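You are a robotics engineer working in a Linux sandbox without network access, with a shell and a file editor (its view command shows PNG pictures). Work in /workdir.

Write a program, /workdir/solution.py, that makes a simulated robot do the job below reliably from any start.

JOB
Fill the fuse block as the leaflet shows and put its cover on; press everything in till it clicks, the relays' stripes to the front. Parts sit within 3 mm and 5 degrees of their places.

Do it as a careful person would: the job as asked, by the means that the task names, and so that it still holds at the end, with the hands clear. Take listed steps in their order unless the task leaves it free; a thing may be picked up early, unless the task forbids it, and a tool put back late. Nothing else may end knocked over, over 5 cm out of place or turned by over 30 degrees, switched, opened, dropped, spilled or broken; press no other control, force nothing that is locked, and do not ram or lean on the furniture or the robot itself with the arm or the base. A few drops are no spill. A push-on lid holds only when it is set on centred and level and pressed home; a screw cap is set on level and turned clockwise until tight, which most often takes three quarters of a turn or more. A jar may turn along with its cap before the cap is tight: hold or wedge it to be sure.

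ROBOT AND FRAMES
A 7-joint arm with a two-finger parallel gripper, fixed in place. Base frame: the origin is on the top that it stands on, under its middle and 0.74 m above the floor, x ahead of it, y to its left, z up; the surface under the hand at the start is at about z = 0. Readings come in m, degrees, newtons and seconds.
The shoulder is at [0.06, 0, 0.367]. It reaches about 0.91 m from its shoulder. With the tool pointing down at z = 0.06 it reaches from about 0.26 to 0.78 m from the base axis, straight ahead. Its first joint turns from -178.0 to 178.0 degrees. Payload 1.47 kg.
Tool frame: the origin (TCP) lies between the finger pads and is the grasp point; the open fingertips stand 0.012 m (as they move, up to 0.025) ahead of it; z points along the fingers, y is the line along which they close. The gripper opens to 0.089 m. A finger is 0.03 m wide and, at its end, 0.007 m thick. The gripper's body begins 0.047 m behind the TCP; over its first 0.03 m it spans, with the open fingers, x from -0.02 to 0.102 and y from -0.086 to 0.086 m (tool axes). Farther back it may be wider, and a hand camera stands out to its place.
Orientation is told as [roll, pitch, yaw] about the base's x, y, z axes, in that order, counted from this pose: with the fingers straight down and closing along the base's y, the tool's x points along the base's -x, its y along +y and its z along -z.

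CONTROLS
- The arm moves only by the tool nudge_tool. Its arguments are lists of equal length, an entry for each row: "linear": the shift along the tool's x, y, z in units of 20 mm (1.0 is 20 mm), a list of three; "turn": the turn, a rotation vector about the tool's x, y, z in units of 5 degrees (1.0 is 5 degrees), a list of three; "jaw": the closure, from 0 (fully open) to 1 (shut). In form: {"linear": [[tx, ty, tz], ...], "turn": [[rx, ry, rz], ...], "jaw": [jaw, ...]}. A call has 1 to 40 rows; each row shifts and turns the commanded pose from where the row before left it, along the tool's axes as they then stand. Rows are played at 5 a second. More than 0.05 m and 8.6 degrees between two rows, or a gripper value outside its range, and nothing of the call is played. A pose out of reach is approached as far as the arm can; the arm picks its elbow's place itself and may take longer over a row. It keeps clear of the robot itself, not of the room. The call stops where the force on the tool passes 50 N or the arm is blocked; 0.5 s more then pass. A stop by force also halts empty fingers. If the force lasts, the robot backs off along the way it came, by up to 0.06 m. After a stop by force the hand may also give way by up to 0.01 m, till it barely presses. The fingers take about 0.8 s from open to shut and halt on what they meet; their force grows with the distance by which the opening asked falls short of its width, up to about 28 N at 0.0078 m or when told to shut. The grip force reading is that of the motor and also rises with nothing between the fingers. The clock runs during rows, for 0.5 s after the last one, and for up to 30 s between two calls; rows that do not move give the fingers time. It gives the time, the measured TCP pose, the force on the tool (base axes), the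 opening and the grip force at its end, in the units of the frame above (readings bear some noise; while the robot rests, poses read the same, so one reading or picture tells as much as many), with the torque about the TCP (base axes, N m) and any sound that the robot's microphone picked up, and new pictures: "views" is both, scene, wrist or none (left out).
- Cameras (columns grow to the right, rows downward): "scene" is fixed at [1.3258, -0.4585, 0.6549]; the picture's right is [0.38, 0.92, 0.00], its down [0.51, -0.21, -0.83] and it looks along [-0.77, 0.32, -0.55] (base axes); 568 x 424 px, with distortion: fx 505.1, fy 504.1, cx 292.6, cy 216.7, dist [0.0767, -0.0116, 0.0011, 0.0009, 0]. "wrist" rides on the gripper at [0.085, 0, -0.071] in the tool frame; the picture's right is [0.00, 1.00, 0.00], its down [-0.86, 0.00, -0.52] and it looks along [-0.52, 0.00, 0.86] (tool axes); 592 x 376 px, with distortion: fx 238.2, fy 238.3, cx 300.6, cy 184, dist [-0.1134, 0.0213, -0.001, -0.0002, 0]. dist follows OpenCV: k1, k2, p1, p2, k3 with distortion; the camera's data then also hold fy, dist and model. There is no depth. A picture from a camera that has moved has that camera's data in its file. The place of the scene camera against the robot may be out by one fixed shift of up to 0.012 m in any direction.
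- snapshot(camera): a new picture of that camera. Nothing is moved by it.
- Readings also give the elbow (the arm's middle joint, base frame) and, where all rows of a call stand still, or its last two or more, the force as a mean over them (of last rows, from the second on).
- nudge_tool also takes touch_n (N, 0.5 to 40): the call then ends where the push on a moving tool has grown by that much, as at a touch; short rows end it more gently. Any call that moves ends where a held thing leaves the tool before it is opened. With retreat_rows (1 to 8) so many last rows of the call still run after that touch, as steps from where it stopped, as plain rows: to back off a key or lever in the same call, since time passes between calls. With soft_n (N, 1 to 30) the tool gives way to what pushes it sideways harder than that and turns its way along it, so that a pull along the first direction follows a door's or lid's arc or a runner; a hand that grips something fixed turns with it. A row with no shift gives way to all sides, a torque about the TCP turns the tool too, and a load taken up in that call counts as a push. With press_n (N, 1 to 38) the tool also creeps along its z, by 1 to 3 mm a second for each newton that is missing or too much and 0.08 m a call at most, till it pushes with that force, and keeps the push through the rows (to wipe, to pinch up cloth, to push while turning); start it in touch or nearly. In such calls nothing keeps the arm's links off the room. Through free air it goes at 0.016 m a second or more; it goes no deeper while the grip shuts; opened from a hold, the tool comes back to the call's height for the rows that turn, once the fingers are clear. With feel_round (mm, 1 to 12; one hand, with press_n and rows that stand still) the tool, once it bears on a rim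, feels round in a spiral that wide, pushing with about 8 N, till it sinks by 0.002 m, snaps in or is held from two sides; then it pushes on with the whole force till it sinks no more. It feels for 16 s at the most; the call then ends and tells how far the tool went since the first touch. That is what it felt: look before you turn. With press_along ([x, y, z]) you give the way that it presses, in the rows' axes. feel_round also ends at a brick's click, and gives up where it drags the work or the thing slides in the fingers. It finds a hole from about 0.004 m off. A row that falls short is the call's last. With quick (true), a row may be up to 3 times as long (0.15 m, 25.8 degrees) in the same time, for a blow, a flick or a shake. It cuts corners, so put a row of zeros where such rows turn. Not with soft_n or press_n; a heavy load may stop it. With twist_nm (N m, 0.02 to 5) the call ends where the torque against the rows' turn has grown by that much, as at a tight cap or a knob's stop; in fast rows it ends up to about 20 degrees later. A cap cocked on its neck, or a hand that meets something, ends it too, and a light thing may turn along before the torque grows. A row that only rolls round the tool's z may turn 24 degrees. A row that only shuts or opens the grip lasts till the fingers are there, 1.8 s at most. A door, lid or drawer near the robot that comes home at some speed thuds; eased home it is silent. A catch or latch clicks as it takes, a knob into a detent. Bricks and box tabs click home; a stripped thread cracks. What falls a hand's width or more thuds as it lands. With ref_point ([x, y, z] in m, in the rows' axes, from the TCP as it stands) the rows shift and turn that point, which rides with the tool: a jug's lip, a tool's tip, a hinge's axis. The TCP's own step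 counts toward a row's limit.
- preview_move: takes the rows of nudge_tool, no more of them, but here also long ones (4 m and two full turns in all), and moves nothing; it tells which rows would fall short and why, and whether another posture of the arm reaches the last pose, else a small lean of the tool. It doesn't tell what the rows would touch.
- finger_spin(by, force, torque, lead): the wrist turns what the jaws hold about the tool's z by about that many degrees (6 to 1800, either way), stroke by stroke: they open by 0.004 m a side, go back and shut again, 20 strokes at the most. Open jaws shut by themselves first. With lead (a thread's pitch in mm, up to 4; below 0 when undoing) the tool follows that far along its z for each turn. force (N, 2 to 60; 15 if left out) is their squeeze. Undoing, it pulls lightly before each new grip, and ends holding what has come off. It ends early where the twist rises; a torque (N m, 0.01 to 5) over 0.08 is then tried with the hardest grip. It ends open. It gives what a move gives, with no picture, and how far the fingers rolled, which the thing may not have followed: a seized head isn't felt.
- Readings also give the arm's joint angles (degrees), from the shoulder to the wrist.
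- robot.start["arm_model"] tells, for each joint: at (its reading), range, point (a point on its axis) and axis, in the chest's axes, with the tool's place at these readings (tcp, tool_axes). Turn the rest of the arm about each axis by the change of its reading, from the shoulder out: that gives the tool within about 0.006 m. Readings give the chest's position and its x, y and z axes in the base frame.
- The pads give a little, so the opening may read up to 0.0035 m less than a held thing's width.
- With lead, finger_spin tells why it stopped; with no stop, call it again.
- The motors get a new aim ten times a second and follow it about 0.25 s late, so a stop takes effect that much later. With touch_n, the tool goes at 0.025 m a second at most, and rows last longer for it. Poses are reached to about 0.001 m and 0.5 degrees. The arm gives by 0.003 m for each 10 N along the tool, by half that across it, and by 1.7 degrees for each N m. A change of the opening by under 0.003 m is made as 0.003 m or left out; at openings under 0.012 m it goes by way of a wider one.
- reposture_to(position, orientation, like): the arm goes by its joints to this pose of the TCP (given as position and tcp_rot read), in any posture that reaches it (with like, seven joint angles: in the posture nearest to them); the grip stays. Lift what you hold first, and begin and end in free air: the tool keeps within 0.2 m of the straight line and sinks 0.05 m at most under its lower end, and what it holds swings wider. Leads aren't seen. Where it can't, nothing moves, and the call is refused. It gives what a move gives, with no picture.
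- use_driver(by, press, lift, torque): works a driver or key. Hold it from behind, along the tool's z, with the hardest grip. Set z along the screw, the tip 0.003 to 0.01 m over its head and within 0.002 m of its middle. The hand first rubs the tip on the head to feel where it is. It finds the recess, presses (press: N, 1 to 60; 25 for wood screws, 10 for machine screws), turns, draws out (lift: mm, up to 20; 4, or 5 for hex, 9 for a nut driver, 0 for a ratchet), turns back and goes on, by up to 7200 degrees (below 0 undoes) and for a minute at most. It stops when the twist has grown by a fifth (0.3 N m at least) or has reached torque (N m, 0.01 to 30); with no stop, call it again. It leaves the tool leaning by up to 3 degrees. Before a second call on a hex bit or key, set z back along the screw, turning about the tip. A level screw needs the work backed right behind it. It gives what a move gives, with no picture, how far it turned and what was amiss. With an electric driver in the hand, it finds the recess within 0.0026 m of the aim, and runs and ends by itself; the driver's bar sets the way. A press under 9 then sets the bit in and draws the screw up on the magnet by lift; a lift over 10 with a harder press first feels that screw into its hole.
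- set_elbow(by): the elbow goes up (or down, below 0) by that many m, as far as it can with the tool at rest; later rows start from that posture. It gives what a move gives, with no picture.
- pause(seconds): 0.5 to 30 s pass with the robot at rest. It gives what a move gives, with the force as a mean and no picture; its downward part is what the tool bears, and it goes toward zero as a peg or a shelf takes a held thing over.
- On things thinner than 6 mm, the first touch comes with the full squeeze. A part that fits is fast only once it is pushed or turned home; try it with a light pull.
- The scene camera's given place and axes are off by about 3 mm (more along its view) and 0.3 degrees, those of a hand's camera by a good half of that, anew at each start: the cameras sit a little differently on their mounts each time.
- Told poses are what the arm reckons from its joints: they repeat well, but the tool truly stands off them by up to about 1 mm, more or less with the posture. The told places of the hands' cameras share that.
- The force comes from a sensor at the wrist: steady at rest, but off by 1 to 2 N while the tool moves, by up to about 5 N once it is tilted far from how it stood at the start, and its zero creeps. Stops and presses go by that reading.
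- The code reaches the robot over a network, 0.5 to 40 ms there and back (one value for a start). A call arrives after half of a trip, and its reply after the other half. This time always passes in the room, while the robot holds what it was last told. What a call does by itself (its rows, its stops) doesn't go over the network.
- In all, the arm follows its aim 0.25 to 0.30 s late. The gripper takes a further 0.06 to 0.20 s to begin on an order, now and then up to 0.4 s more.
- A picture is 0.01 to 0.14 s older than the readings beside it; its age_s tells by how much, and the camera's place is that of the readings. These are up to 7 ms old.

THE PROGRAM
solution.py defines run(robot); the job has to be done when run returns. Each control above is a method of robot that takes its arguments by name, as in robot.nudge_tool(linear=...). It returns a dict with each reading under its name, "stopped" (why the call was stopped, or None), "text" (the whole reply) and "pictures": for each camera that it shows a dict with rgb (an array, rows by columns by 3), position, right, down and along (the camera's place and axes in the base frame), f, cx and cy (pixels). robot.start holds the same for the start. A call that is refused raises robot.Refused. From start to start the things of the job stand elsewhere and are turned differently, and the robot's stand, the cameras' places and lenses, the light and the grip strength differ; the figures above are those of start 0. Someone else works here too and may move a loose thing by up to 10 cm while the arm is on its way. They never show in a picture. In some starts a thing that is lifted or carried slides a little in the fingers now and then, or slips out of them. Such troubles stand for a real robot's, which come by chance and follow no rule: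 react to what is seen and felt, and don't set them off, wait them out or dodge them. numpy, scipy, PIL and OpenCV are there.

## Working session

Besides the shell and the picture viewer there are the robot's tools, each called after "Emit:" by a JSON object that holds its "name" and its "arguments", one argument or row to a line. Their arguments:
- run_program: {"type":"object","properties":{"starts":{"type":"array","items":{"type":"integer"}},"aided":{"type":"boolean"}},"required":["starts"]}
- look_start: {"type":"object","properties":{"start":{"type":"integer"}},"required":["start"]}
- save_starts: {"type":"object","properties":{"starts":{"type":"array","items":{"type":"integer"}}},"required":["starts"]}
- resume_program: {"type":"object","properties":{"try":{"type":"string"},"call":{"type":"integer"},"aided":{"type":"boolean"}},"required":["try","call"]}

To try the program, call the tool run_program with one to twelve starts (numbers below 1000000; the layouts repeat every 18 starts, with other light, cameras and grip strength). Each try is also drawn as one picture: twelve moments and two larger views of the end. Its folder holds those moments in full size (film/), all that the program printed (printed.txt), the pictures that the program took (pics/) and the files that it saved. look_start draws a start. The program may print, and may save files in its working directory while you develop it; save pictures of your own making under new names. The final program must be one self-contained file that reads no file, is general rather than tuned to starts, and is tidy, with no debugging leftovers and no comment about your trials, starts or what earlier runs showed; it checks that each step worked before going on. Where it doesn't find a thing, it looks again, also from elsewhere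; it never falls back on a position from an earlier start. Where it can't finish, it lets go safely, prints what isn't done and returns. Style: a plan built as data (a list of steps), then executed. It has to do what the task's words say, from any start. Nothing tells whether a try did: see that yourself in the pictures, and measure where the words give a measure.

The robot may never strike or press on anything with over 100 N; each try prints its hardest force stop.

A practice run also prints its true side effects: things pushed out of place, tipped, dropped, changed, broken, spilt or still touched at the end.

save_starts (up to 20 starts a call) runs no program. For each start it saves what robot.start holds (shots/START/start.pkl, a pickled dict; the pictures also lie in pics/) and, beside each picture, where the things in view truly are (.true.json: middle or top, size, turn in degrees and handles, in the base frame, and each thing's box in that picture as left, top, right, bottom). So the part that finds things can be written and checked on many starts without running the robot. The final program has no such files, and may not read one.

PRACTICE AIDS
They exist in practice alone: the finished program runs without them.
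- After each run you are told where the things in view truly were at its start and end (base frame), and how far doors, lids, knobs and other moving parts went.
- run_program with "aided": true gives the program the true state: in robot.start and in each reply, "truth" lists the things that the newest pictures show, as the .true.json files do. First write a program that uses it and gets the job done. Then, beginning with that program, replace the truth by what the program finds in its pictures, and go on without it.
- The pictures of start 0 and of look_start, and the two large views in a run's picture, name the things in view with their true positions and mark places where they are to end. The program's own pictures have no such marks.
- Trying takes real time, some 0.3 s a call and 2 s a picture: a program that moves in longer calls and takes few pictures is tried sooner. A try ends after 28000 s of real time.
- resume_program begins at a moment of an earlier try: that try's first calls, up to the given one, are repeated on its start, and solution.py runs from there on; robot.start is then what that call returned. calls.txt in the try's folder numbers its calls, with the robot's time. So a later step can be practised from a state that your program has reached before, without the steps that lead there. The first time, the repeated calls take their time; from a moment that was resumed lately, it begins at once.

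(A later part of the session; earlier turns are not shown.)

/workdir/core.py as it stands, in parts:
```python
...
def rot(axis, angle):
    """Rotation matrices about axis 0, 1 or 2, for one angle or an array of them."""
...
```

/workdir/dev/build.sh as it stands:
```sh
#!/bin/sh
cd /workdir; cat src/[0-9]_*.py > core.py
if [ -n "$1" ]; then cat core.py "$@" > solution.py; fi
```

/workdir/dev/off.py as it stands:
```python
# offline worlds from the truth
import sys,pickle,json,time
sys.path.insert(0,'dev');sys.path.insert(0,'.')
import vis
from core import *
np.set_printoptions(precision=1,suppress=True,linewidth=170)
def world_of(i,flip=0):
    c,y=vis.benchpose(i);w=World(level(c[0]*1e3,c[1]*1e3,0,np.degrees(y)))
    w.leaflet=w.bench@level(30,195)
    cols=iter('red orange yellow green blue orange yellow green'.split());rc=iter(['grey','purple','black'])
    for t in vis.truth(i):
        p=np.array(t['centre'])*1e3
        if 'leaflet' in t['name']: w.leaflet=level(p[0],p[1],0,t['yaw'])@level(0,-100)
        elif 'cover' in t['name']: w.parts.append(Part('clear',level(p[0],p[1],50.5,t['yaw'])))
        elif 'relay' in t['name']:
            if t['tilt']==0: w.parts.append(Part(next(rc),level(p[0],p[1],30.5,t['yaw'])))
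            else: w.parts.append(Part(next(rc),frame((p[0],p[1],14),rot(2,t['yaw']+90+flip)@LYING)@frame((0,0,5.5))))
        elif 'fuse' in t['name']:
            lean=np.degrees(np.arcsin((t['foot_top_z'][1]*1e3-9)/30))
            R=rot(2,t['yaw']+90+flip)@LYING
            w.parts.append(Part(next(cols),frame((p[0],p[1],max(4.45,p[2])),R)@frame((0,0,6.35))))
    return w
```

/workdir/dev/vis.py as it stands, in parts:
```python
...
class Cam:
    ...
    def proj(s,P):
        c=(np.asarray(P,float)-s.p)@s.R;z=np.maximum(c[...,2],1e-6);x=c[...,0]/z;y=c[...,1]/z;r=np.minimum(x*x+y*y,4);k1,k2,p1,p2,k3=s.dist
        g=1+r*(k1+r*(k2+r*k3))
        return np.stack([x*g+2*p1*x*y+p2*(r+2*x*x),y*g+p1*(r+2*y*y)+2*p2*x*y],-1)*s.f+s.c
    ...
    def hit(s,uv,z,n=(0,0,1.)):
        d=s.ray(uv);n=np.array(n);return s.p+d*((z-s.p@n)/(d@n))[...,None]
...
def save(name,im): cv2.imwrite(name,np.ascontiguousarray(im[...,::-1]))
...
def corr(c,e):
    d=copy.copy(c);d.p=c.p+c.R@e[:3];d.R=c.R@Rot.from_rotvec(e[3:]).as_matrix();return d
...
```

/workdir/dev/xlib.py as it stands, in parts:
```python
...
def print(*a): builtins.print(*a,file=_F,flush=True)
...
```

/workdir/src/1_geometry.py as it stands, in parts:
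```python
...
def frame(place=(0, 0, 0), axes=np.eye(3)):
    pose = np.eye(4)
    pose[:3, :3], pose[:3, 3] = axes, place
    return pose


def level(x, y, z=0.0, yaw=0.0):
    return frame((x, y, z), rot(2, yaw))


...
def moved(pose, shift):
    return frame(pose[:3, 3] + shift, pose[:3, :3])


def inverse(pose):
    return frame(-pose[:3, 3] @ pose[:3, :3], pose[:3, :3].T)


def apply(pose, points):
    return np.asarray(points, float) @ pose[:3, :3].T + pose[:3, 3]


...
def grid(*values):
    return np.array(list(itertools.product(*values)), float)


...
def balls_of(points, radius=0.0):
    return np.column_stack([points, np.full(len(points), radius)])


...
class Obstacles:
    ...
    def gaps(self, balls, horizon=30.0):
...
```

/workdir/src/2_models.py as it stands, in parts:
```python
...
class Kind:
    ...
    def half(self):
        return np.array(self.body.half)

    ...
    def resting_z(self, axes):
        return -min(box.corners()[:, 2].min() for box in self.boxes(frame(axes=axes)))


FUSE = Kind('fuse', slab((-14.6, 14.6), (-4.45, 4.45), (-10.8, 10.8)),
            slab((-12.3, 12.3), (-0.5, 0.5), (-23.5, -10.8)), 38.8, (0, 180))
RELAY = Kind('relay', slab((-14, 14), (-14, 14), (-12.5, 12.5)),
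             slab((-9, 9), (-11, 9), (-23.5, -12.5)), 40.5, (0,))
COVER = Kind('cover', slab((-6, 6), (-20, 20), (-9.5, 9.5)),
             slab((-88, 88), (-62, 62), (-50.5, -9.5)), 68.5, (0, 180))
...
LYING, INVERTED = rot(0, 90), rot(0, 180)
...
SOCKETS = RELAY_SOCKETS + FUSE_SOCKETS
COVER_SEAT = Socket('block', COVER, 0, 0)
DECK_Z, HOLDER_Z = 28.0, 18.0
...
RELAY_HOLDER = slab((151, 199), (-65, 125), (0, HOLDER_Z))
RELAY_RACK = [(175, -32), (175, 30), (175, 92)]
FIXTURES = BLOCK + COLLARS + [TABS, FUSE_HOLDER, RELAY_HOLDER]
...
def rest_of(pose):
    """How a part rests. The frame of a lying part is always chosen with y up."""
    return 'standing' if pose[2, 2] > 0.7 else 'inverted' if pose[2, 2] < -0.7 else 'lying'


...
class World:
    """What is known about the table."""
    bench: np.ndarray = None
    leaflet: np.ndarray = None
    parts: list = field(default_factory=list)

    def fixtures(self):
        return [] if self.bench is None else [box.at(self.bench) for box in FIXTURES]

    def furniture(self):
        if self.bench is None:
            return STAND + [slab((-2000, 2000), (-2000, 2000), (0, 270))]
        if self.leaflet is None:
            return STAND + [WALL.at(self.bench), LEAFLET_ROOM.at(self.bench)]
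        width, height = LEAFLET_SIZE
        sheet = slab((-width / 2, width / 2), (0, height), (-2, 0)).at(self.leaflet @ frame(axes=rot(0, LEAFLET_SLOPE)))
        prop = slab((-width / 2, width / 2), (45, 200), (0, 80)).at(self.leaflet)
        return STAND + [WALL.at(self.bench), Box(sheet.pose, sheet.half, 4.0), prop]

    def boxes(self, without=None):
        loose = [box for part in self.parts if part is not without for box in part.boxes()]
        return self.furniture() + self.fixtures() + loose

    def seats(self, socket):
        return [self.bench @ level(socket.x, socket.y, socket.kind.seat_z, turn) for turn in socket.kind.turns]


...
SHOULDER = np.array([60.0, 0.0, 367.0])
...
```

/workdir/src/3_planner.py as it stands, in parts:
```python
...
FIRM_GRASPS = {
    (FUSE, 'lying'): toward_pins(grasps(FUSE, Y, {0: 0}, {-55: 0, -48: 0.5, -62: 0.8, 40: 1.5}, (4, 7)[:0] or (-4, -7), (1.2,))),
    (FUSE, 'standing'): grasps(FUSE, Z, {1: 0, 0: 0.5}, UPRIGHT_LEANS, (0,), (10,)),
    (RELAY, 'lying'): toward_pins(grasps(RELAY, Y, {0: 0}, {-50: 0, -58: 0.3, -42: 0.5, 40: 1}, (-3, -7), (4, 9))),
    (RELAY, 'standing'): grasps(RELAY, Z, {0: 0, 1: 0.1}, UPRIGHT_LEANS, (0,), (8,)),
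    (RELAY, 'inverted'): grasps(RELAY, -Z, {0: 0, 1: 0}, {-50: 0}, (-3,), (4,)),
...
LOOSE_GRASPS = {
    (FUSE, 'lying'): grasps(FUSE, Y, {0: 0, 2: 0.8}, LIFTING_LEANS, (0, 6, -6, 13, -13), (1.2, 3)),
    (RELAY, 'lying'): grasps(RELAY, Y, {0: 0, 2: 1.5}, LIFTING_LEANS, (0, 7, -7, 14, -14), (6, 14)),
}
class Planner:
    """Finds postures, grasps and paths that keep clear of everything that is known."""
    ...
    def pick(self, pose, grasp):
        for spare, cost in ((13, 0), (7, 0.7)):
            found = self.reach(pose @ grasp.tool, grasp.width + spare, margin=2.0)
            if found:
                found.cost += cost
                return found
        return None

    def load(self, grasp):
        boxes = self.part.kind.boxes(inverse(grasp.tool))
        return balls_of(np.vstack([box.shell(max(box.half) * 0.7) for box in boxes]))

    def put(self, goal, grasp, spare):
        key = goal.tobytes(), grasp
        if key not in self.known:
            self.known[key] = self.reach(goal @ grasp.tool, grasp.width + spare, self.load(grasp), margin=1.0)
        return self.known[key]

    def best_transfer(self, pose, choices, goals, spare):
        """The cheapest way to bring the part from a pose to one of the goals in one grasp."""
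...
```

```bash
cd /workdir; python3 - <<'E'
s=open('src/3_planner.py').read()
s=s.replace("{-55: 0, -48: 0.5, -62: 0.8, 40: 1.5}, (4, 7)[:0] or (-4, -7), (1.2,))),","{-55: 0, -48: 0.5, -62: 0.5}, (-4, -7), (1.2,))),")
s+='''
    def open_spots(self):
        """A few free places on the table that the arm reaches with ease."""
        spots = apply(self.world.bench, grid(range(-400, 401, 20), range(-300, 121, 20), (12,)))
        needed = 125 if self.part.kind is COVER else 45
        room = self.things.gaps(balls_of(spots), needed + 60)
        distance = np.linalg.norm(spots[:, :2] - SHOULDER[:2], axis=1)
        merit = (room - 0.6 * np.maximum(np.abs(distance - 430) - 50, 0)
                 - 0.08 * np.linalg.norm(spots - self.world.bench[:3, 3], axis=1))
        chosen = []
        for i in np.argsort(-merit):
            if room[i] > needed and all(np.linalg.norm(spots[i] - other) > 90 for other in chosen):
                chosen.append(spots[i])
                if len(chosen) == 3:
                    break
        return chosen

    def stops(self):
        """Groups of poses in which the part can be set down to be gripped anew."""
        kind, spots = self.part.kind, self.open_spots()
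        rests = {FUSE: [LYING], RELAY: [np.eye(3), LYING], COVER: [np.eye(3)]}[kind]
        groups = [[frame((*spot[:2], kind.resting_z(rest)), rot(2, yaw) @ rest) for yaw in range(0, 360, 30)]
                  for rest in rests for spot in spots]
        if kind is FUSE:
            groups += [[self.world.holder @ level(x, y, HOLDER_Z + FUSE.half[2], turn) for turn in FUSE.turns]
                       for x, y in HOLDER_SLOTS]
        return groups

    def route(self, socket):
        """The first transfer of the shortest chain of transfers that ends in the socket, or None."""
        kind, stops, results = self.part.kind, self.stops(), {}
        seats = [moved(seat, Z * 5) for seat in self.world.seats(socket)]

        def search(pose, depth):
            key = pose.tobytes(), depth
            if key not in results:
                results[key] = via_stop(pose, depth) if depth else direct(pose)
            return results[key]

        def direct(pose):
            if kind is RELAY and rest_of(pose) != 'standing':
                return None
            found = self.best_transfer(pose, FIRM_GRASPS.get((kind, rest_of(pose)), []), seats, 4)
            if found:
                found.final = True
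            return found

        def via_stop(pose, depth):
            rest = rest_of(pose)
            for group in stops:
                same = rest_of(group[0]) == rest
                goals = [goal for goal in group if search(goal, depth - 1)]
                if rest == 'inverted':
                    goals = [goal @ level(0, 0, 0, roll) for goal in goals for roll in (0, 90, 180, 270)]
                choices = (same and LOOSE_GRASPS.get((kind, rest))) or FIRM_GRASPS.get((kind, rest), [])
                found = goals and self.best_transfer(pose, choices, goals, 10)
                if found:
                    return found
            return None

        if any(self.pick(self.part.pose, grasp) for table in (FIRM_GRASPS, LOOSE_GRASPS)
               for grasp in table.get((kind, rest_of(self.part.pose)), [])):
            for depth in range(4):
                found = search(self.part.pose, depth)
                if found:
                    return found
        return None
'''
open('src/3_planner.py','w').write(s)
s=open('src/2_models.py').read()
s=s.replace("RELAY_RACK =","HOLDER_SLOTS = [(x, y) for y in (-66, -22, 22, 66) for x in (26, -26)]\nRELAY_RACK =")
s=s.replace("    leaflet: np.ndarray = None\n","    holder: np.ndarray = None\n    leaflet: np.ndarray = None\n")
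open('src/2_models.py','w').write(s)
s=open('dev/off.py').read()
s=s.replace("    w.leaflet=w.bench@level(30,195)\n","    w.leaflet=w.bench@level(30,195);w.holder=w.bench@level(-210,30)\n")
open('dev/off.py','w').write(s)
E
dev/build.sh; cat > dev/p2.py <<'E'
from off import *
def desc(t,w):
    R=t.pick.pose[:3,:3];lean=np.degrees(np.arcsin(-R[2,0]))
    return 'w%.0f l%.0f c%.1f/%.1f/%.1f'%(t.grasp.width,lean,t.grasp.cost,t.pick.cost,t.put.cost)
for i in map(int,sys.argv[1:]) if len(sys.argv)>1 else [0,1,2,3,4,5,6,7,8,9,10,11,12,13,14,15,16,17]:
  for flip in (0,180):
    w=world_of(i,flip);out=[];t0=time.time()
    for s in SOCKETS+[COVER_SEAT]:
        c=[p for p in w.parts if p.kind is s.kind and not p.seated]
        if not c: continue
        p=c[0];o=[];b=(inverse(w.bench)@p.pose)[:2,3]
        for k in range(5):
            t=Planner(w,p).route(s)
            if t is None: o.append('FAIL');break
            p.pose=t.goal
            if t.final: o.append('' if t.grasp.cost+t.pick.cost+t.put.cost<2.5 else desc(t,w));break
            o.append('['+desc(t,w)+' '+rest_of(t.goal)[:2]+']')
        p.pose=w.seats(s)[0];p.seated=True
        if ''.join(o) and not(s.kind is RELAY and len(o)==2): out.append('%s%s%s'%(s.name,np.round(b).astype(int),''.join(o)))
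    print(i,flip,'%.0fs'%(time.time()-t0),' '.join(out),flush=True)
E
python3 dev/p2.py
```

```text
0 0 1s R1[250  -5][w28 l0 c0.0/0.0/0.0 ly][w28 l-50 c0.0/0.4/0.0 st] F2[-111    4][w29 l-0 c0.3/0.0/0.0 ly] F4[-26  78]FAIL F8[-68 132][w29 l0 c0.0/0.0/0.0 ly]
0 180 1s R1[256 -15][w28 l0 c0.0/0.0/0.0 ly][w28 l-50 c0.0/0.4/0.0 st] F2[-123   10]w29 l-48 c0.6/2.5/0.1 F3[-348  131][w29 l-50 c0.6/0.6/0.2 ly] F4[-22  90][w29 l0 c0.1/0.0/0.0 ly] F5[ 35 145][w29 l0 c0.0/0.0/0.0 ly] F8[-76 142][w29 l0 c0.0/0.0/0.0 ly]
1 0 1s F2[113  48]FAIL F4[-117  111][w29 l0 c0.0/0.0/0.0 ly] F5[-179  179][w34 l-0 c1.0/0.0/0.0 ly] F6[ 30 -84][w29 l0 c0.0/0.1/0.0 ly]
1 180 2s R1[ 119 -186][w28 l20 c0.2/0.1/0.0 ly][w28 l-42 c0.6/0.4/0.0 st] F2[122  56]FAIL F3[ -29 -149]w29 l-48 c0.6/1.1/0.9 F4[-111  100][w29 l0 c0.0/0.0/0.0 ly] F5[-187  189][w34 l-0 c1.0/0.0/0.0 ly] F7[-318  -90][w29 l0 c0.0/0.0/0.0 ly] F8[-236  -95]w29 l-48 c0.5/0.1/2.1
2 0 1s R2[101  79][w28 l-20 c0.3/0.0/0.1 ly][w28 l-50 c0.0/0.2/0.0 st] F1[ -8 109][w29 l0 c0.0/0.0/0.0 ly] F2[-98  92][w29 l0 c0.0/0.0/0.0 ly] F4[-170  164][w29 l0 c0.0/0.0/0.0 ly] F8[120 -17][w29 l20 c0.2/0.0/0.0 ly] block[356 -10]FAIL
2 180 1s R2[111  79][w28 l0 c0.0/0.5/0.0 ly][w28 l-50 c0.0/0.2/0.0 st] F1[-4 97][w29 l0 c0.0/0.0/0.0 ly] F2[-94 104][w29 l0 c0.0/0.0/0.0 ly] F5[-299  169][w29 l20 c0.2/0.0/0.0 ly] F6[   0 -132][w29 l0 c0.0/0.1/0.0 ly] F7[  95 -119][w29 l0 c0.0/0.0/0.0 ly] F8[108 -17][w29 l-20 c0.5/0.0/0.0 ly] block[356 -10]FAIL
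3 0 1s F1[-174  140][w29 l0 c0.0/0.3/0.0 ly] F2[-339   41][w29 l-50 c0.6/0.5/0.2 ly] F3[-236  191][w29 l0 c0.0/0.6/0.0 ly] F6[-79 102][w29 l0 c0.0/0.0/0.0 ly] F8[ 16 119][w29 l0 c0.0/0.0/0.0 ly]
3 180 1s R2[ 94 111][w28 l0 c0.0/0.3/0.0 ly][w28 l-50 c0.0/0.1/0.0 st] F1[-170  152][w29 l0 c0.0/0.2/0.0 ly] F3[-248  189][w29 l-20 c0.2/0.4/0.0 ly] F5[  62 -122][w29 l0 c0.0/0.0/0.0 ly] F6[-75 114][w29 l0 c0.0/0.0/0.0 ly] F8[ 28 125][w29 l0 c0.0/0.1/0.0 ly]
4 0 3s R1[ 154 -184][w28 l-0 c0.1/0.1/0.0 ly][w28 l-50 c0.0/1.1/0.0 st] F1[ 80 132][w29 l0 c0.0/0.0/0.0 ly] F2[  87 -106][w29 l0 c0.0/0.0/0.0 ly] F3[-94 114][w29 l0 c0.0/0.0/0.0 ly] F4[ -55 -109][w29 l0 c0.0/0.1/0.0 ly] F6[-354 -115][w29 l0 c0.0/0.0/0.0 ly] F8[-229  236][w29 l20 c0.2/1.7/0.0 ly]
4 180 2s F1[ 75 120][w29 l0 c0.0/0.0/0.0 ly] F3[-101  103][w29 l0 c0.0/0.0/0.0 ly] F4[ -66 -104][w29 l0 c0.0/0.7/0.0 ly] F7[-331   -9][w29 l20 c0.2/0.0/0.0 ly] F8[-216  234][w29 l20 c0.2/1.7/0.0 ly]
5 0 1s R1[ 98 -92][w28 l0 c0.1/0.7/0.0 ly][w28 l-50 c0.0/0.1/0.0 st] F5[-314  220][w29 l-50 c0.6/0.8/0.1 ly] F6[ 19 138][w29 l0 c0.0/0.0/0.0 ly] F7[-103  115][w29 l0 c0.0/0.0/0.0 ly] F8[105 113][w29 l0 c0.0/0.5/0.0 ly]
5 180 1s F3[-113  -17][w29 l-20 c0.3/0.3/0.0 ly] F4[-34 112][w29 l0 c0.0/0.7/0.0 ly] F6[ 15 126][w29 l-0 c0.0/0.0/0.0 ly] F7[-105  103][w29 l0 c0.0/0.0/0.0 ly] F8[ 93 113][w29 l0 c0.0/0.0/0.0 ly]
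6 0 2s R2[141 134][w28 l-20 c0.5/0.6/0.1 ly][w28 l-50 c0.0/0.2/0.0 st] F2[-374  -19][w29 l-0 c0.0/0.0/0.0 ly] F3[-35 159][w29 l0 c0.0/0.0/0.0 ly] F4[-311  105][w29 l0 c0.0/0.0/0.0 ly] F5[-124  -67][w29 l-0 c0.1/0.7/0.0 ly] F6[-104   29][w29 l-20 c0.6/0.4/0.1 ly] F7[ 21 133][w29 l-0 c0.0/0.0/0.0 ly] F8[-128   87][w29 l20 c0.5/0.8/0.0 ly]
6 180 2s R1[ 158 -155][w28 l-50 c1.0/1.3/0.2 ly][w28 l-50 c0.0/1.2/0.0 st] R2[145 144][w28 l0 c0.1/0.0/0.0 ly][w28 l-50 c0.0/0.5/0.0 st] F1[-197 -108][w29 l0 c0.0/0.1/0.0 ly] F3[-37 147][w29 l-0 c0.0/0.0/0.0 ly] F4[-301  113][w29 l0 c0.0/0.0/0.0 ly] F6[-116   35][w29 l0 c0.1/0.2/0.0 ly] F7[ 21 145][w29 l0 c0.0/0.0/0.0 ly] F8[-124   99][w29 l0 c0.1/0.7/0.0 ly]
7 0 1s F1[ 46 111][w29 l0 c0.0/0.0/0.0 ly] F2[-125  -21][w34 l-0 c0.9/0.2/0.0 ly] F7[ -89 -138][w29 l0 c0.0/0.0/0.0 ly] F8[-289  -43][w29 l20 c0.2/0.3/0.0 ly]
7 180 1s F1[ 52 123][w29 l0 c0.0/0.0/0.0 ly] F2[-125  -33][w34 l-0 c0.9/0.2/0.0 ly] F6[  85 -137][w29 l0 c0.0/0.0/0.0 ly] F8[-301  -39][w29 l20 c0.3/0.5/0.0 ly]
8 0 1s F2[  79 -138][w29 l0 c0.0/0.2/0.0 ly] F4[-235  190][w29 l20 c0.2/0.1/0.0 ly] F5[-346   29][w29 l20 c0.2/0.6/0.0 ly] F6[ -51 -176][w29 l0 c0.0/0.0/0.0 ly] F7[ 20 118][w29 l0 c0.0/0.0/0.0 ly] block[ 333 -162]FAIL
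8 180 0s F7[ 20 106][w29 l-0 c0.0/0.0/0.0 ly] F8[ -60 -105][w29 l0 c0.0/0.7/0.0 ly] block[ 333 -162]FAIL
9 0 1s F2[-142   10][w29 l20 c0.5/0.9/0.0 ly] F5[-77 126][w29 l0 c0.0/0.0/0.0 ly] F7[-174  140][w29 l-0 c0.3/0.2/0.0 ly] F8[  25 -124][w29 l0 c0.0/0.0/0.0 ly]
9 180 1s F1[100 143][w29 l0 c0.0/0.0/0.0 ly] F2[-130    4][w29 l0 c0.1/0.4/0.0 ly] F5[-89 130][w29 l0 c0.0/0.0/0.0 ly] F7[-180  150][w29 l0 c0.0/0.2/0.0 ly]
10 0 2s R2[159 146][w28 l20 c0.4/0.6/0.0 ly][w28 l-42 c0.6/0.7/0.0 st] F1[ 88 122][w29 l0 c0.0/0.0/0.0 ly] F4[-324   39][w29 l0 c0.0/0.0/0.0 ly] F5[ 3 87][w29 l-0 c0.1/0.0/0.0 ly] F6[-109  157][w29 l0 c0.0/0.0/0.0 ly]
10 180 2s R2[170 142][w36 l-20 c1.8/0.7/0.1 ly][w28 l-50 c0.0/0.4/0.0 st] F1[ 81 111][w29 l0 c0.0/0.0/0.0 ly] F3[ -62 -104][w29 l0 c0.0/0.0/0.0 ly] F5[  0 100][w29 l0 c0.0/0.0/0.0 ly] F7[-231 -144][w29 l0 c0.0/0.3/0.0 ly]
11 0 2s F1[-325   31][w29 l0 c0.0/0.2/0.0 ly] F2[-239  240]FAIL F4[-10  92][w29 l-0 c0.3/0.0/0.0 ly]w29 l-48 c0.6/2.1/1.3 F5[-118  -82]w29 l-48 c0.5/2.7/0.4 F6[   2 -133][w29 l0 c0.0/0.0/0.0 ly] F8[-74 118][w29 l0 c0.0/0.1/0.0 ly]
11 180 2s F2[-249  232]FAIL F3[-297 -120][w29 l0 c0.0/0.3/0.0 ly] F4[ -2 102][w29 l0 c0.0/0.0/0.0 ly] F5[-106  -84][w29 l-20 c0.3/0.4/0.0 ly] F8[-62 114][w29 l0 c0.0/0.0/0.0 ly]
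12 0 1s R1[ 129 -153][w28 l0 c0.0/0.0/0.0 ly][w28 l-50 c0.0/0.2/0.0 st] F2[ 30 141][w29 l0 c0.0/0.0/0.0 ly] F4[-32 109][w29 l0 c0.0/0.0/0.0 ly] F5[-124  -16][w29 l20 c0.3/0.5/0.0 ly] F6[ 92 100][w29 l0 c0.0/0.0/0.0 ly] F7[-115  158][w29 l0 c0.0/0.7/0.0 ly]
12 180 1s F2[ 28 129][w29 l-0 c0.0/0.0/0.0 ly] F4[-40 119][w29 l0 c0.0/0.0/0.0 ly] F6[ 90 112][w29 l0 c0.0/0.0/0.0 ly]
13 0 2s R1[ 119 -116][w28 l0 c0.0/0.4/0.0 ly][w28 l-50 c0.0/0.4/0.0 st] R2[241 142][w36 l20 c1.7/0.4/0.0 ly][w28 l-50 c0.0/0.3/0.0 st] F3[-22 135][w29 l0 c0.0/0.0/0.0 ly] F8[-200  242][w29 l0 c0.0/0.0/0.0 ly] block[354  21]FAIL
13 180 2s R2[243 132][w36 l-20 c1.7/0.0/0.1 ly][w28 l-50 c0.0/0.6/0.0 st] F1[ -46 -117][w29 l0 c0.0/0.0/0.0 ly] F3[-12 129][w29 l0 c0.0/0.0/0.0 ly] F5[-334   31][w29 l20 c0.2/0.3/0.0 ly] F7[113 147][w29 l0 c0.0/0.5/0.0 ly] F8[-190  234][w29 l0 c0.0/0.0/0.0 ly] block[354  21]FAIL
14 0 2s R2[118 163][w28 l0 c0.0/0.0/0.0 ly][w28 l-50 c0.0/0.5/0.0 st] F2[  7 151][w29 l0 c0.0/0.0/0.0 ly] F3[-112  113][w29 l0 c0.0/0.1/0.0 ly] F4[-118  179][w34 l-0 c0.8/0.0/0.0 ly] F5[ -51 -120][w29 l0 c0.0/0.0/0.0 ly] F7[-314   75][w29 l0 c0.0/0.0/0.0 ly] F8[-186  165][w29 l0 c0.0/0.0/0.0 ly]
14 180 2s F2[  0 161][w29 l0 c0.0/0.2/0.0 ly] F3[-104  103][w29 l0 c0.0/0.0/0.0 ly] F4[-105  179][w34 l-0 c0.8/0.0/0.0 ly] F5[ -42 -130][w29 l0 c0.0/0.0/0.0 ly] F6[-314  -61][w29 l0 c0.0/0.2/0.0 ly] F8[-198  160][w29 l0 c0.0/0.0/0.0 ly]
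15 0 1s F1[-24 144][w29 l0 c0.0/0.1/0.0 ly] F2[-95  91][w29 l0 c0.0/0.0/0.0 ly] F5[-123  146][w29 l0 c0.0/0.3/0.0 ly] F6[-107  -25]FAIL F7[-215  180][w29 l-20 c0.2/0.4/0.1 ly]
15 180 2s F2[-94 104][w29 l0 c0.0/0.0/0.0 ly] F3[-316 -133][w29 l0 c0.0/0.2/0.0 ly] F5[-111  148][w29 l0 c0.0/0.2/0.0 ly] F6[-118  -18][w29 l35 c0.9/1.0/0.0 ly] F7[-228  181][w29 l20 c0.2/0.1/0.0 ly]
16 0 1s F1[ 18 138][w29 l0 c0.0/0.4/0.0 ly] F2[-137   12]FAIL F4[-335  -97][w29 l0 c0.2/0.5/0.0 ly] F6[-141  142][w29 l0 c0.0/0.1/0.0 ly] F7[-128 -154][w29 l0 c0.0/0.0/0.0 ly] block[344  72]FAIL
16 180 1s F2[-129   22]FAIL F3[ -56 -234][w29 l0 c0.0/0.0/0.0 ly] F5[  -3 -138][w29 l0 c0.0/0.2/0.0 ly] F6[-153  138][w29 l-0 c0.1/0.1/0.0 ly] F8[-113  -76][w34 l-0 c0.8/0.0/0.0 ly] block[344  72]FAIL
17 0 4s F1[-195 -202]w29 l-48 c0.6/7.6/0.7 F2[-191  145][w34 l-20 c1.0/0.2/0.1 ly]w29 l-55 c0.1/3.8/0.9 F3[-127   68][w29 l0 c0.1/0.7/0.0 ly][w29 l-55 c0.1/3.8/0.1 st] F4[-376    0][w29 l-55 c0.1/0.3/0.1 st] F5[-288    2][w29 l0 c0.0/0.0/0.0 ly] F6[-54 115][w29 l-0 c0.0/0.0/0.0 ly] F8[-280  164][w29 l0 c0.0/0.0/0.0 ly]
17 180 4s F2[-203  141][w34 l20 c1.0/0.2/0.0 ly] F3[-137   76][w29 l35 c0.7/0.7/0.0 ly][w29 l-55 c0.1/1.4/0.1 st] F4[-384  -10][w29 l0 c0.0/0.0/0.0 ly][w29 l-55 c0.1/0.2/0.1 st] F5[-300    6][w29 l0 c0.0/0.4/0.0 ly] F6[-58 127][w29 l0 c0.0/0.0/0.0 ly] F8[-278  176][w29 l0 c0.0/0.0/0.0 ly]
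```

```bash
cd /workdir; cat dev/e5.py | head -50; grep -n -i -B14 -A3 snap runs/008_start7/out.txt | cut -c1-150 | head -70; python3 - <<'E'
import pickle
L=pickle.load(open('runs/008_start7/log.pkl','rb'))
for n,a,r in L:
    if r.get('heard'): print(r['heard'],r['text'][:900]);break
L=pickle.load(open('runs/006_start7/log.pkl','rb'))
for n,a,r in L:
    if r.get('stopped'): print(r['stopped']);break
E
```

```text
def run(robot):
    x=X(robot)
    try:
        S=np.array([0.4496+0.06,-0.1067]);x.jaw=1
        x.cj([*S,0.13],tool(90,0));x.cgo([*S,0.084],rest=3)
        r=x.cmv([0,0,-0.012],0.002,'touch',touch_n=2)
        rad=np.r_[S-[.06,0],0];rad/=np.linalg.norm(rad)
        for i in range(16):
            F=np.array(r['ft_force'])*[1,1,0]
            r=x.cmv(np.array([0,0,-0.0015])-rad*0.0005+F/6000,0.003,None,rest=2)
            show(r,'push %s'%np.round((x.cp-x.p)*1e3,1))
            if r['ft_force'][2]>42 or r.get('heard'): break
        x.cmv([0,0,0.03]);x.cgo([*S,0.08]);x.cmv([0,0,-0.01],0.002,'touch',touch_n=2)
        for k in (dict(press_n=30),):
            r=x.cmv([0,0,0],tag='press_n',rest=12,**k);print(r['text'])
        x.cgo([*S,0.08]);x.cmv([0,0,-0.01],0.002,'touch',touch_n=2)
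        r=x.cmv([0,0,-0.012],0.001,tag='soft',rest=3,soft_n=1);print(r['text'])
        x.cgo([*S,0.1])
    finally: x.save()
1-touch e=[-0.1, 0.3, 6.7] [509.5, -106.4, 78.7] [0.1, 0.0, 90.1] F [0.2, -0.1, 0.7] w 0.0 stopped in row 5: the force on the tool  
2-push [-0.5  0.1 -1.4] [509.5, -106.4, 78.6] [0.1, 0.0, 90.1] F [-0.6, 0.0, 2.7] w 0.0  
3-push [-0.9  0.5 -2.9] [509.4, -106.7, 78.6] [-0.1, 0.0, 90.1] F [-0.4, 0.7, 6.1] w 0.0  
4-push [-1.5  0.6 -4.4] [509.4, -106.6, 78.6] [-0.2, 0.1, 90.1] F [0.0, 0.4, 7.5] w 0.0  
5-push [-2.   0.9 -5.9] [509.4, -106.7, 78.6] [-0.2, 0.0, 90.1] F [-2.0, 0.7, 12.1] w 0.0  
6-push [-2.7  1.1 -7.4] [509.3, -106.6, 78.6] [-0.4, 0.1, 90.1] F [-1.5, 0.6, 13.6] w 0.0  
7-push [-3.4  1.2 -8.8] [509.3, -106.5, 78.5] [-0.5, 0.1, 90.1] F [-2.0, 0.4, 17.1] w 0.0  
8-push [ -4.3   1.4 -10.3] [509.3, -106.5, 78.5] [-0.5, 0.1, 90.1] F [-3.0, 0.6, 19.4] w 0.0  
9-push [ -5.1   1.6 -11.8] [509.2, -106.5, 78.5] [-0.6, 0.2, 90.1] F [-3.6, 0.5, 23.1] w 0.0  
10-push [ -6.1   1.9 -13.2] [509.1, -106.6, 78.4] [-0.8, 0.2, 90.1] F [-2.1, 0.7, 24.0] w 0.0  
11:push [ -6.2   1.8 -10.7] [508.3, -106.3, 74.4] [-0.9, 0.2, 90.1] F [-0.1, 0.2, 19.6] w 0.0  snap
12-touch e=[-0.4, -0.4, 4.5] [509.2, -107.1, 74.5] [0.1, 0.0, 90.1] F [0.2, -0.1, 0.6] w 0.0 stopped in row 5: the force on the tool  
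13-press_n e=[1.2, -0.8, -0.4] [510.4, -107.9, 74.1] [0.1, -0.1, 90.1] F [-11.7, 2.2, 29.9] w 0.0  
14-t: 99.0
snap t: 92.4
position: [0.5083, -0.1063, 0.0744]
tcp_rot: [-0.9, 0.2, 90.1]
ft_force: [-0.1, 0.2, 19.6]
mean force: [-1.38, 0.6, 24.58]
torque: [0.04, 0.04, 0.01]
gripper_width: 0.0
grip_force: 22.2
joint angles: [-12.6, 26.4, -0.7, 130.9, 0.8, 21.8, 76.0]
elbow: [0.2331, -0.039, 0.606]
joints allow a turn about the tool's z of: [140.0, -300.0]
chest position: [-0.0001, -0.0001, 0.3671]
chest axes: [[1.0, 0.0, 0.0003], [0.0, 1.0, -0.0001], [-0.0003, 0.0001, 1.0]]
heard: snap
stopped in row 6: the force on the tool changed by as much as was asked; the commanded pose now lies on the row's line, as far along as the tool got
```

```bash
cd /workdir; cat > dev/l1.py <<'E'
import sys;sys.path.insert(0,'dev')
from vis import *
c=corr(load('runs/004_start7/pics/045_wrist'),pickle.load(open('dev/e7.pkl','rb')))
for uv in ((218,88),(523,72),(216,332),(572,315)):
    print(uv,c.hit(np.array(uv,float),0.0)-[.4496,-.1007,0])
a=c.hit(np.array((218,88.)),0.0);b=c.hit(np.array((523,72.)),0.0)
ex=(a-b)/np.linalg.norm(a-b);ey=np.cross([0,0,1],ex);s=np.radians(63.2);up=ey*np.cos(s)+np.array([0,0,np.sin(s)])
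U,V=np.meshgrid(np.arange(-.24,.24,.0004),np.arange(.32,-.02,-.0004))
uv=c.proj((a+b)/2+U[...,None]*ex+V[...,None]*up).astype(np.float32)
im=cv2.remap(c.rgb,uv[...,0],uv[...,1],cv2.INTER_CUBIC)
save('v/a.png',grid(im,(.24,.17),.0004,.02,(0,.15)))
E
python3 dev/l1.py
```

```text
(218, 88) [0.1783 0.204  0.    ]
(523, 72) [-0.2324  0.1695  0.    ]
(216, 332) [1.054  3.1881 0.    ]
(572, 315) [-3.338   3.0442  0.    ]
```

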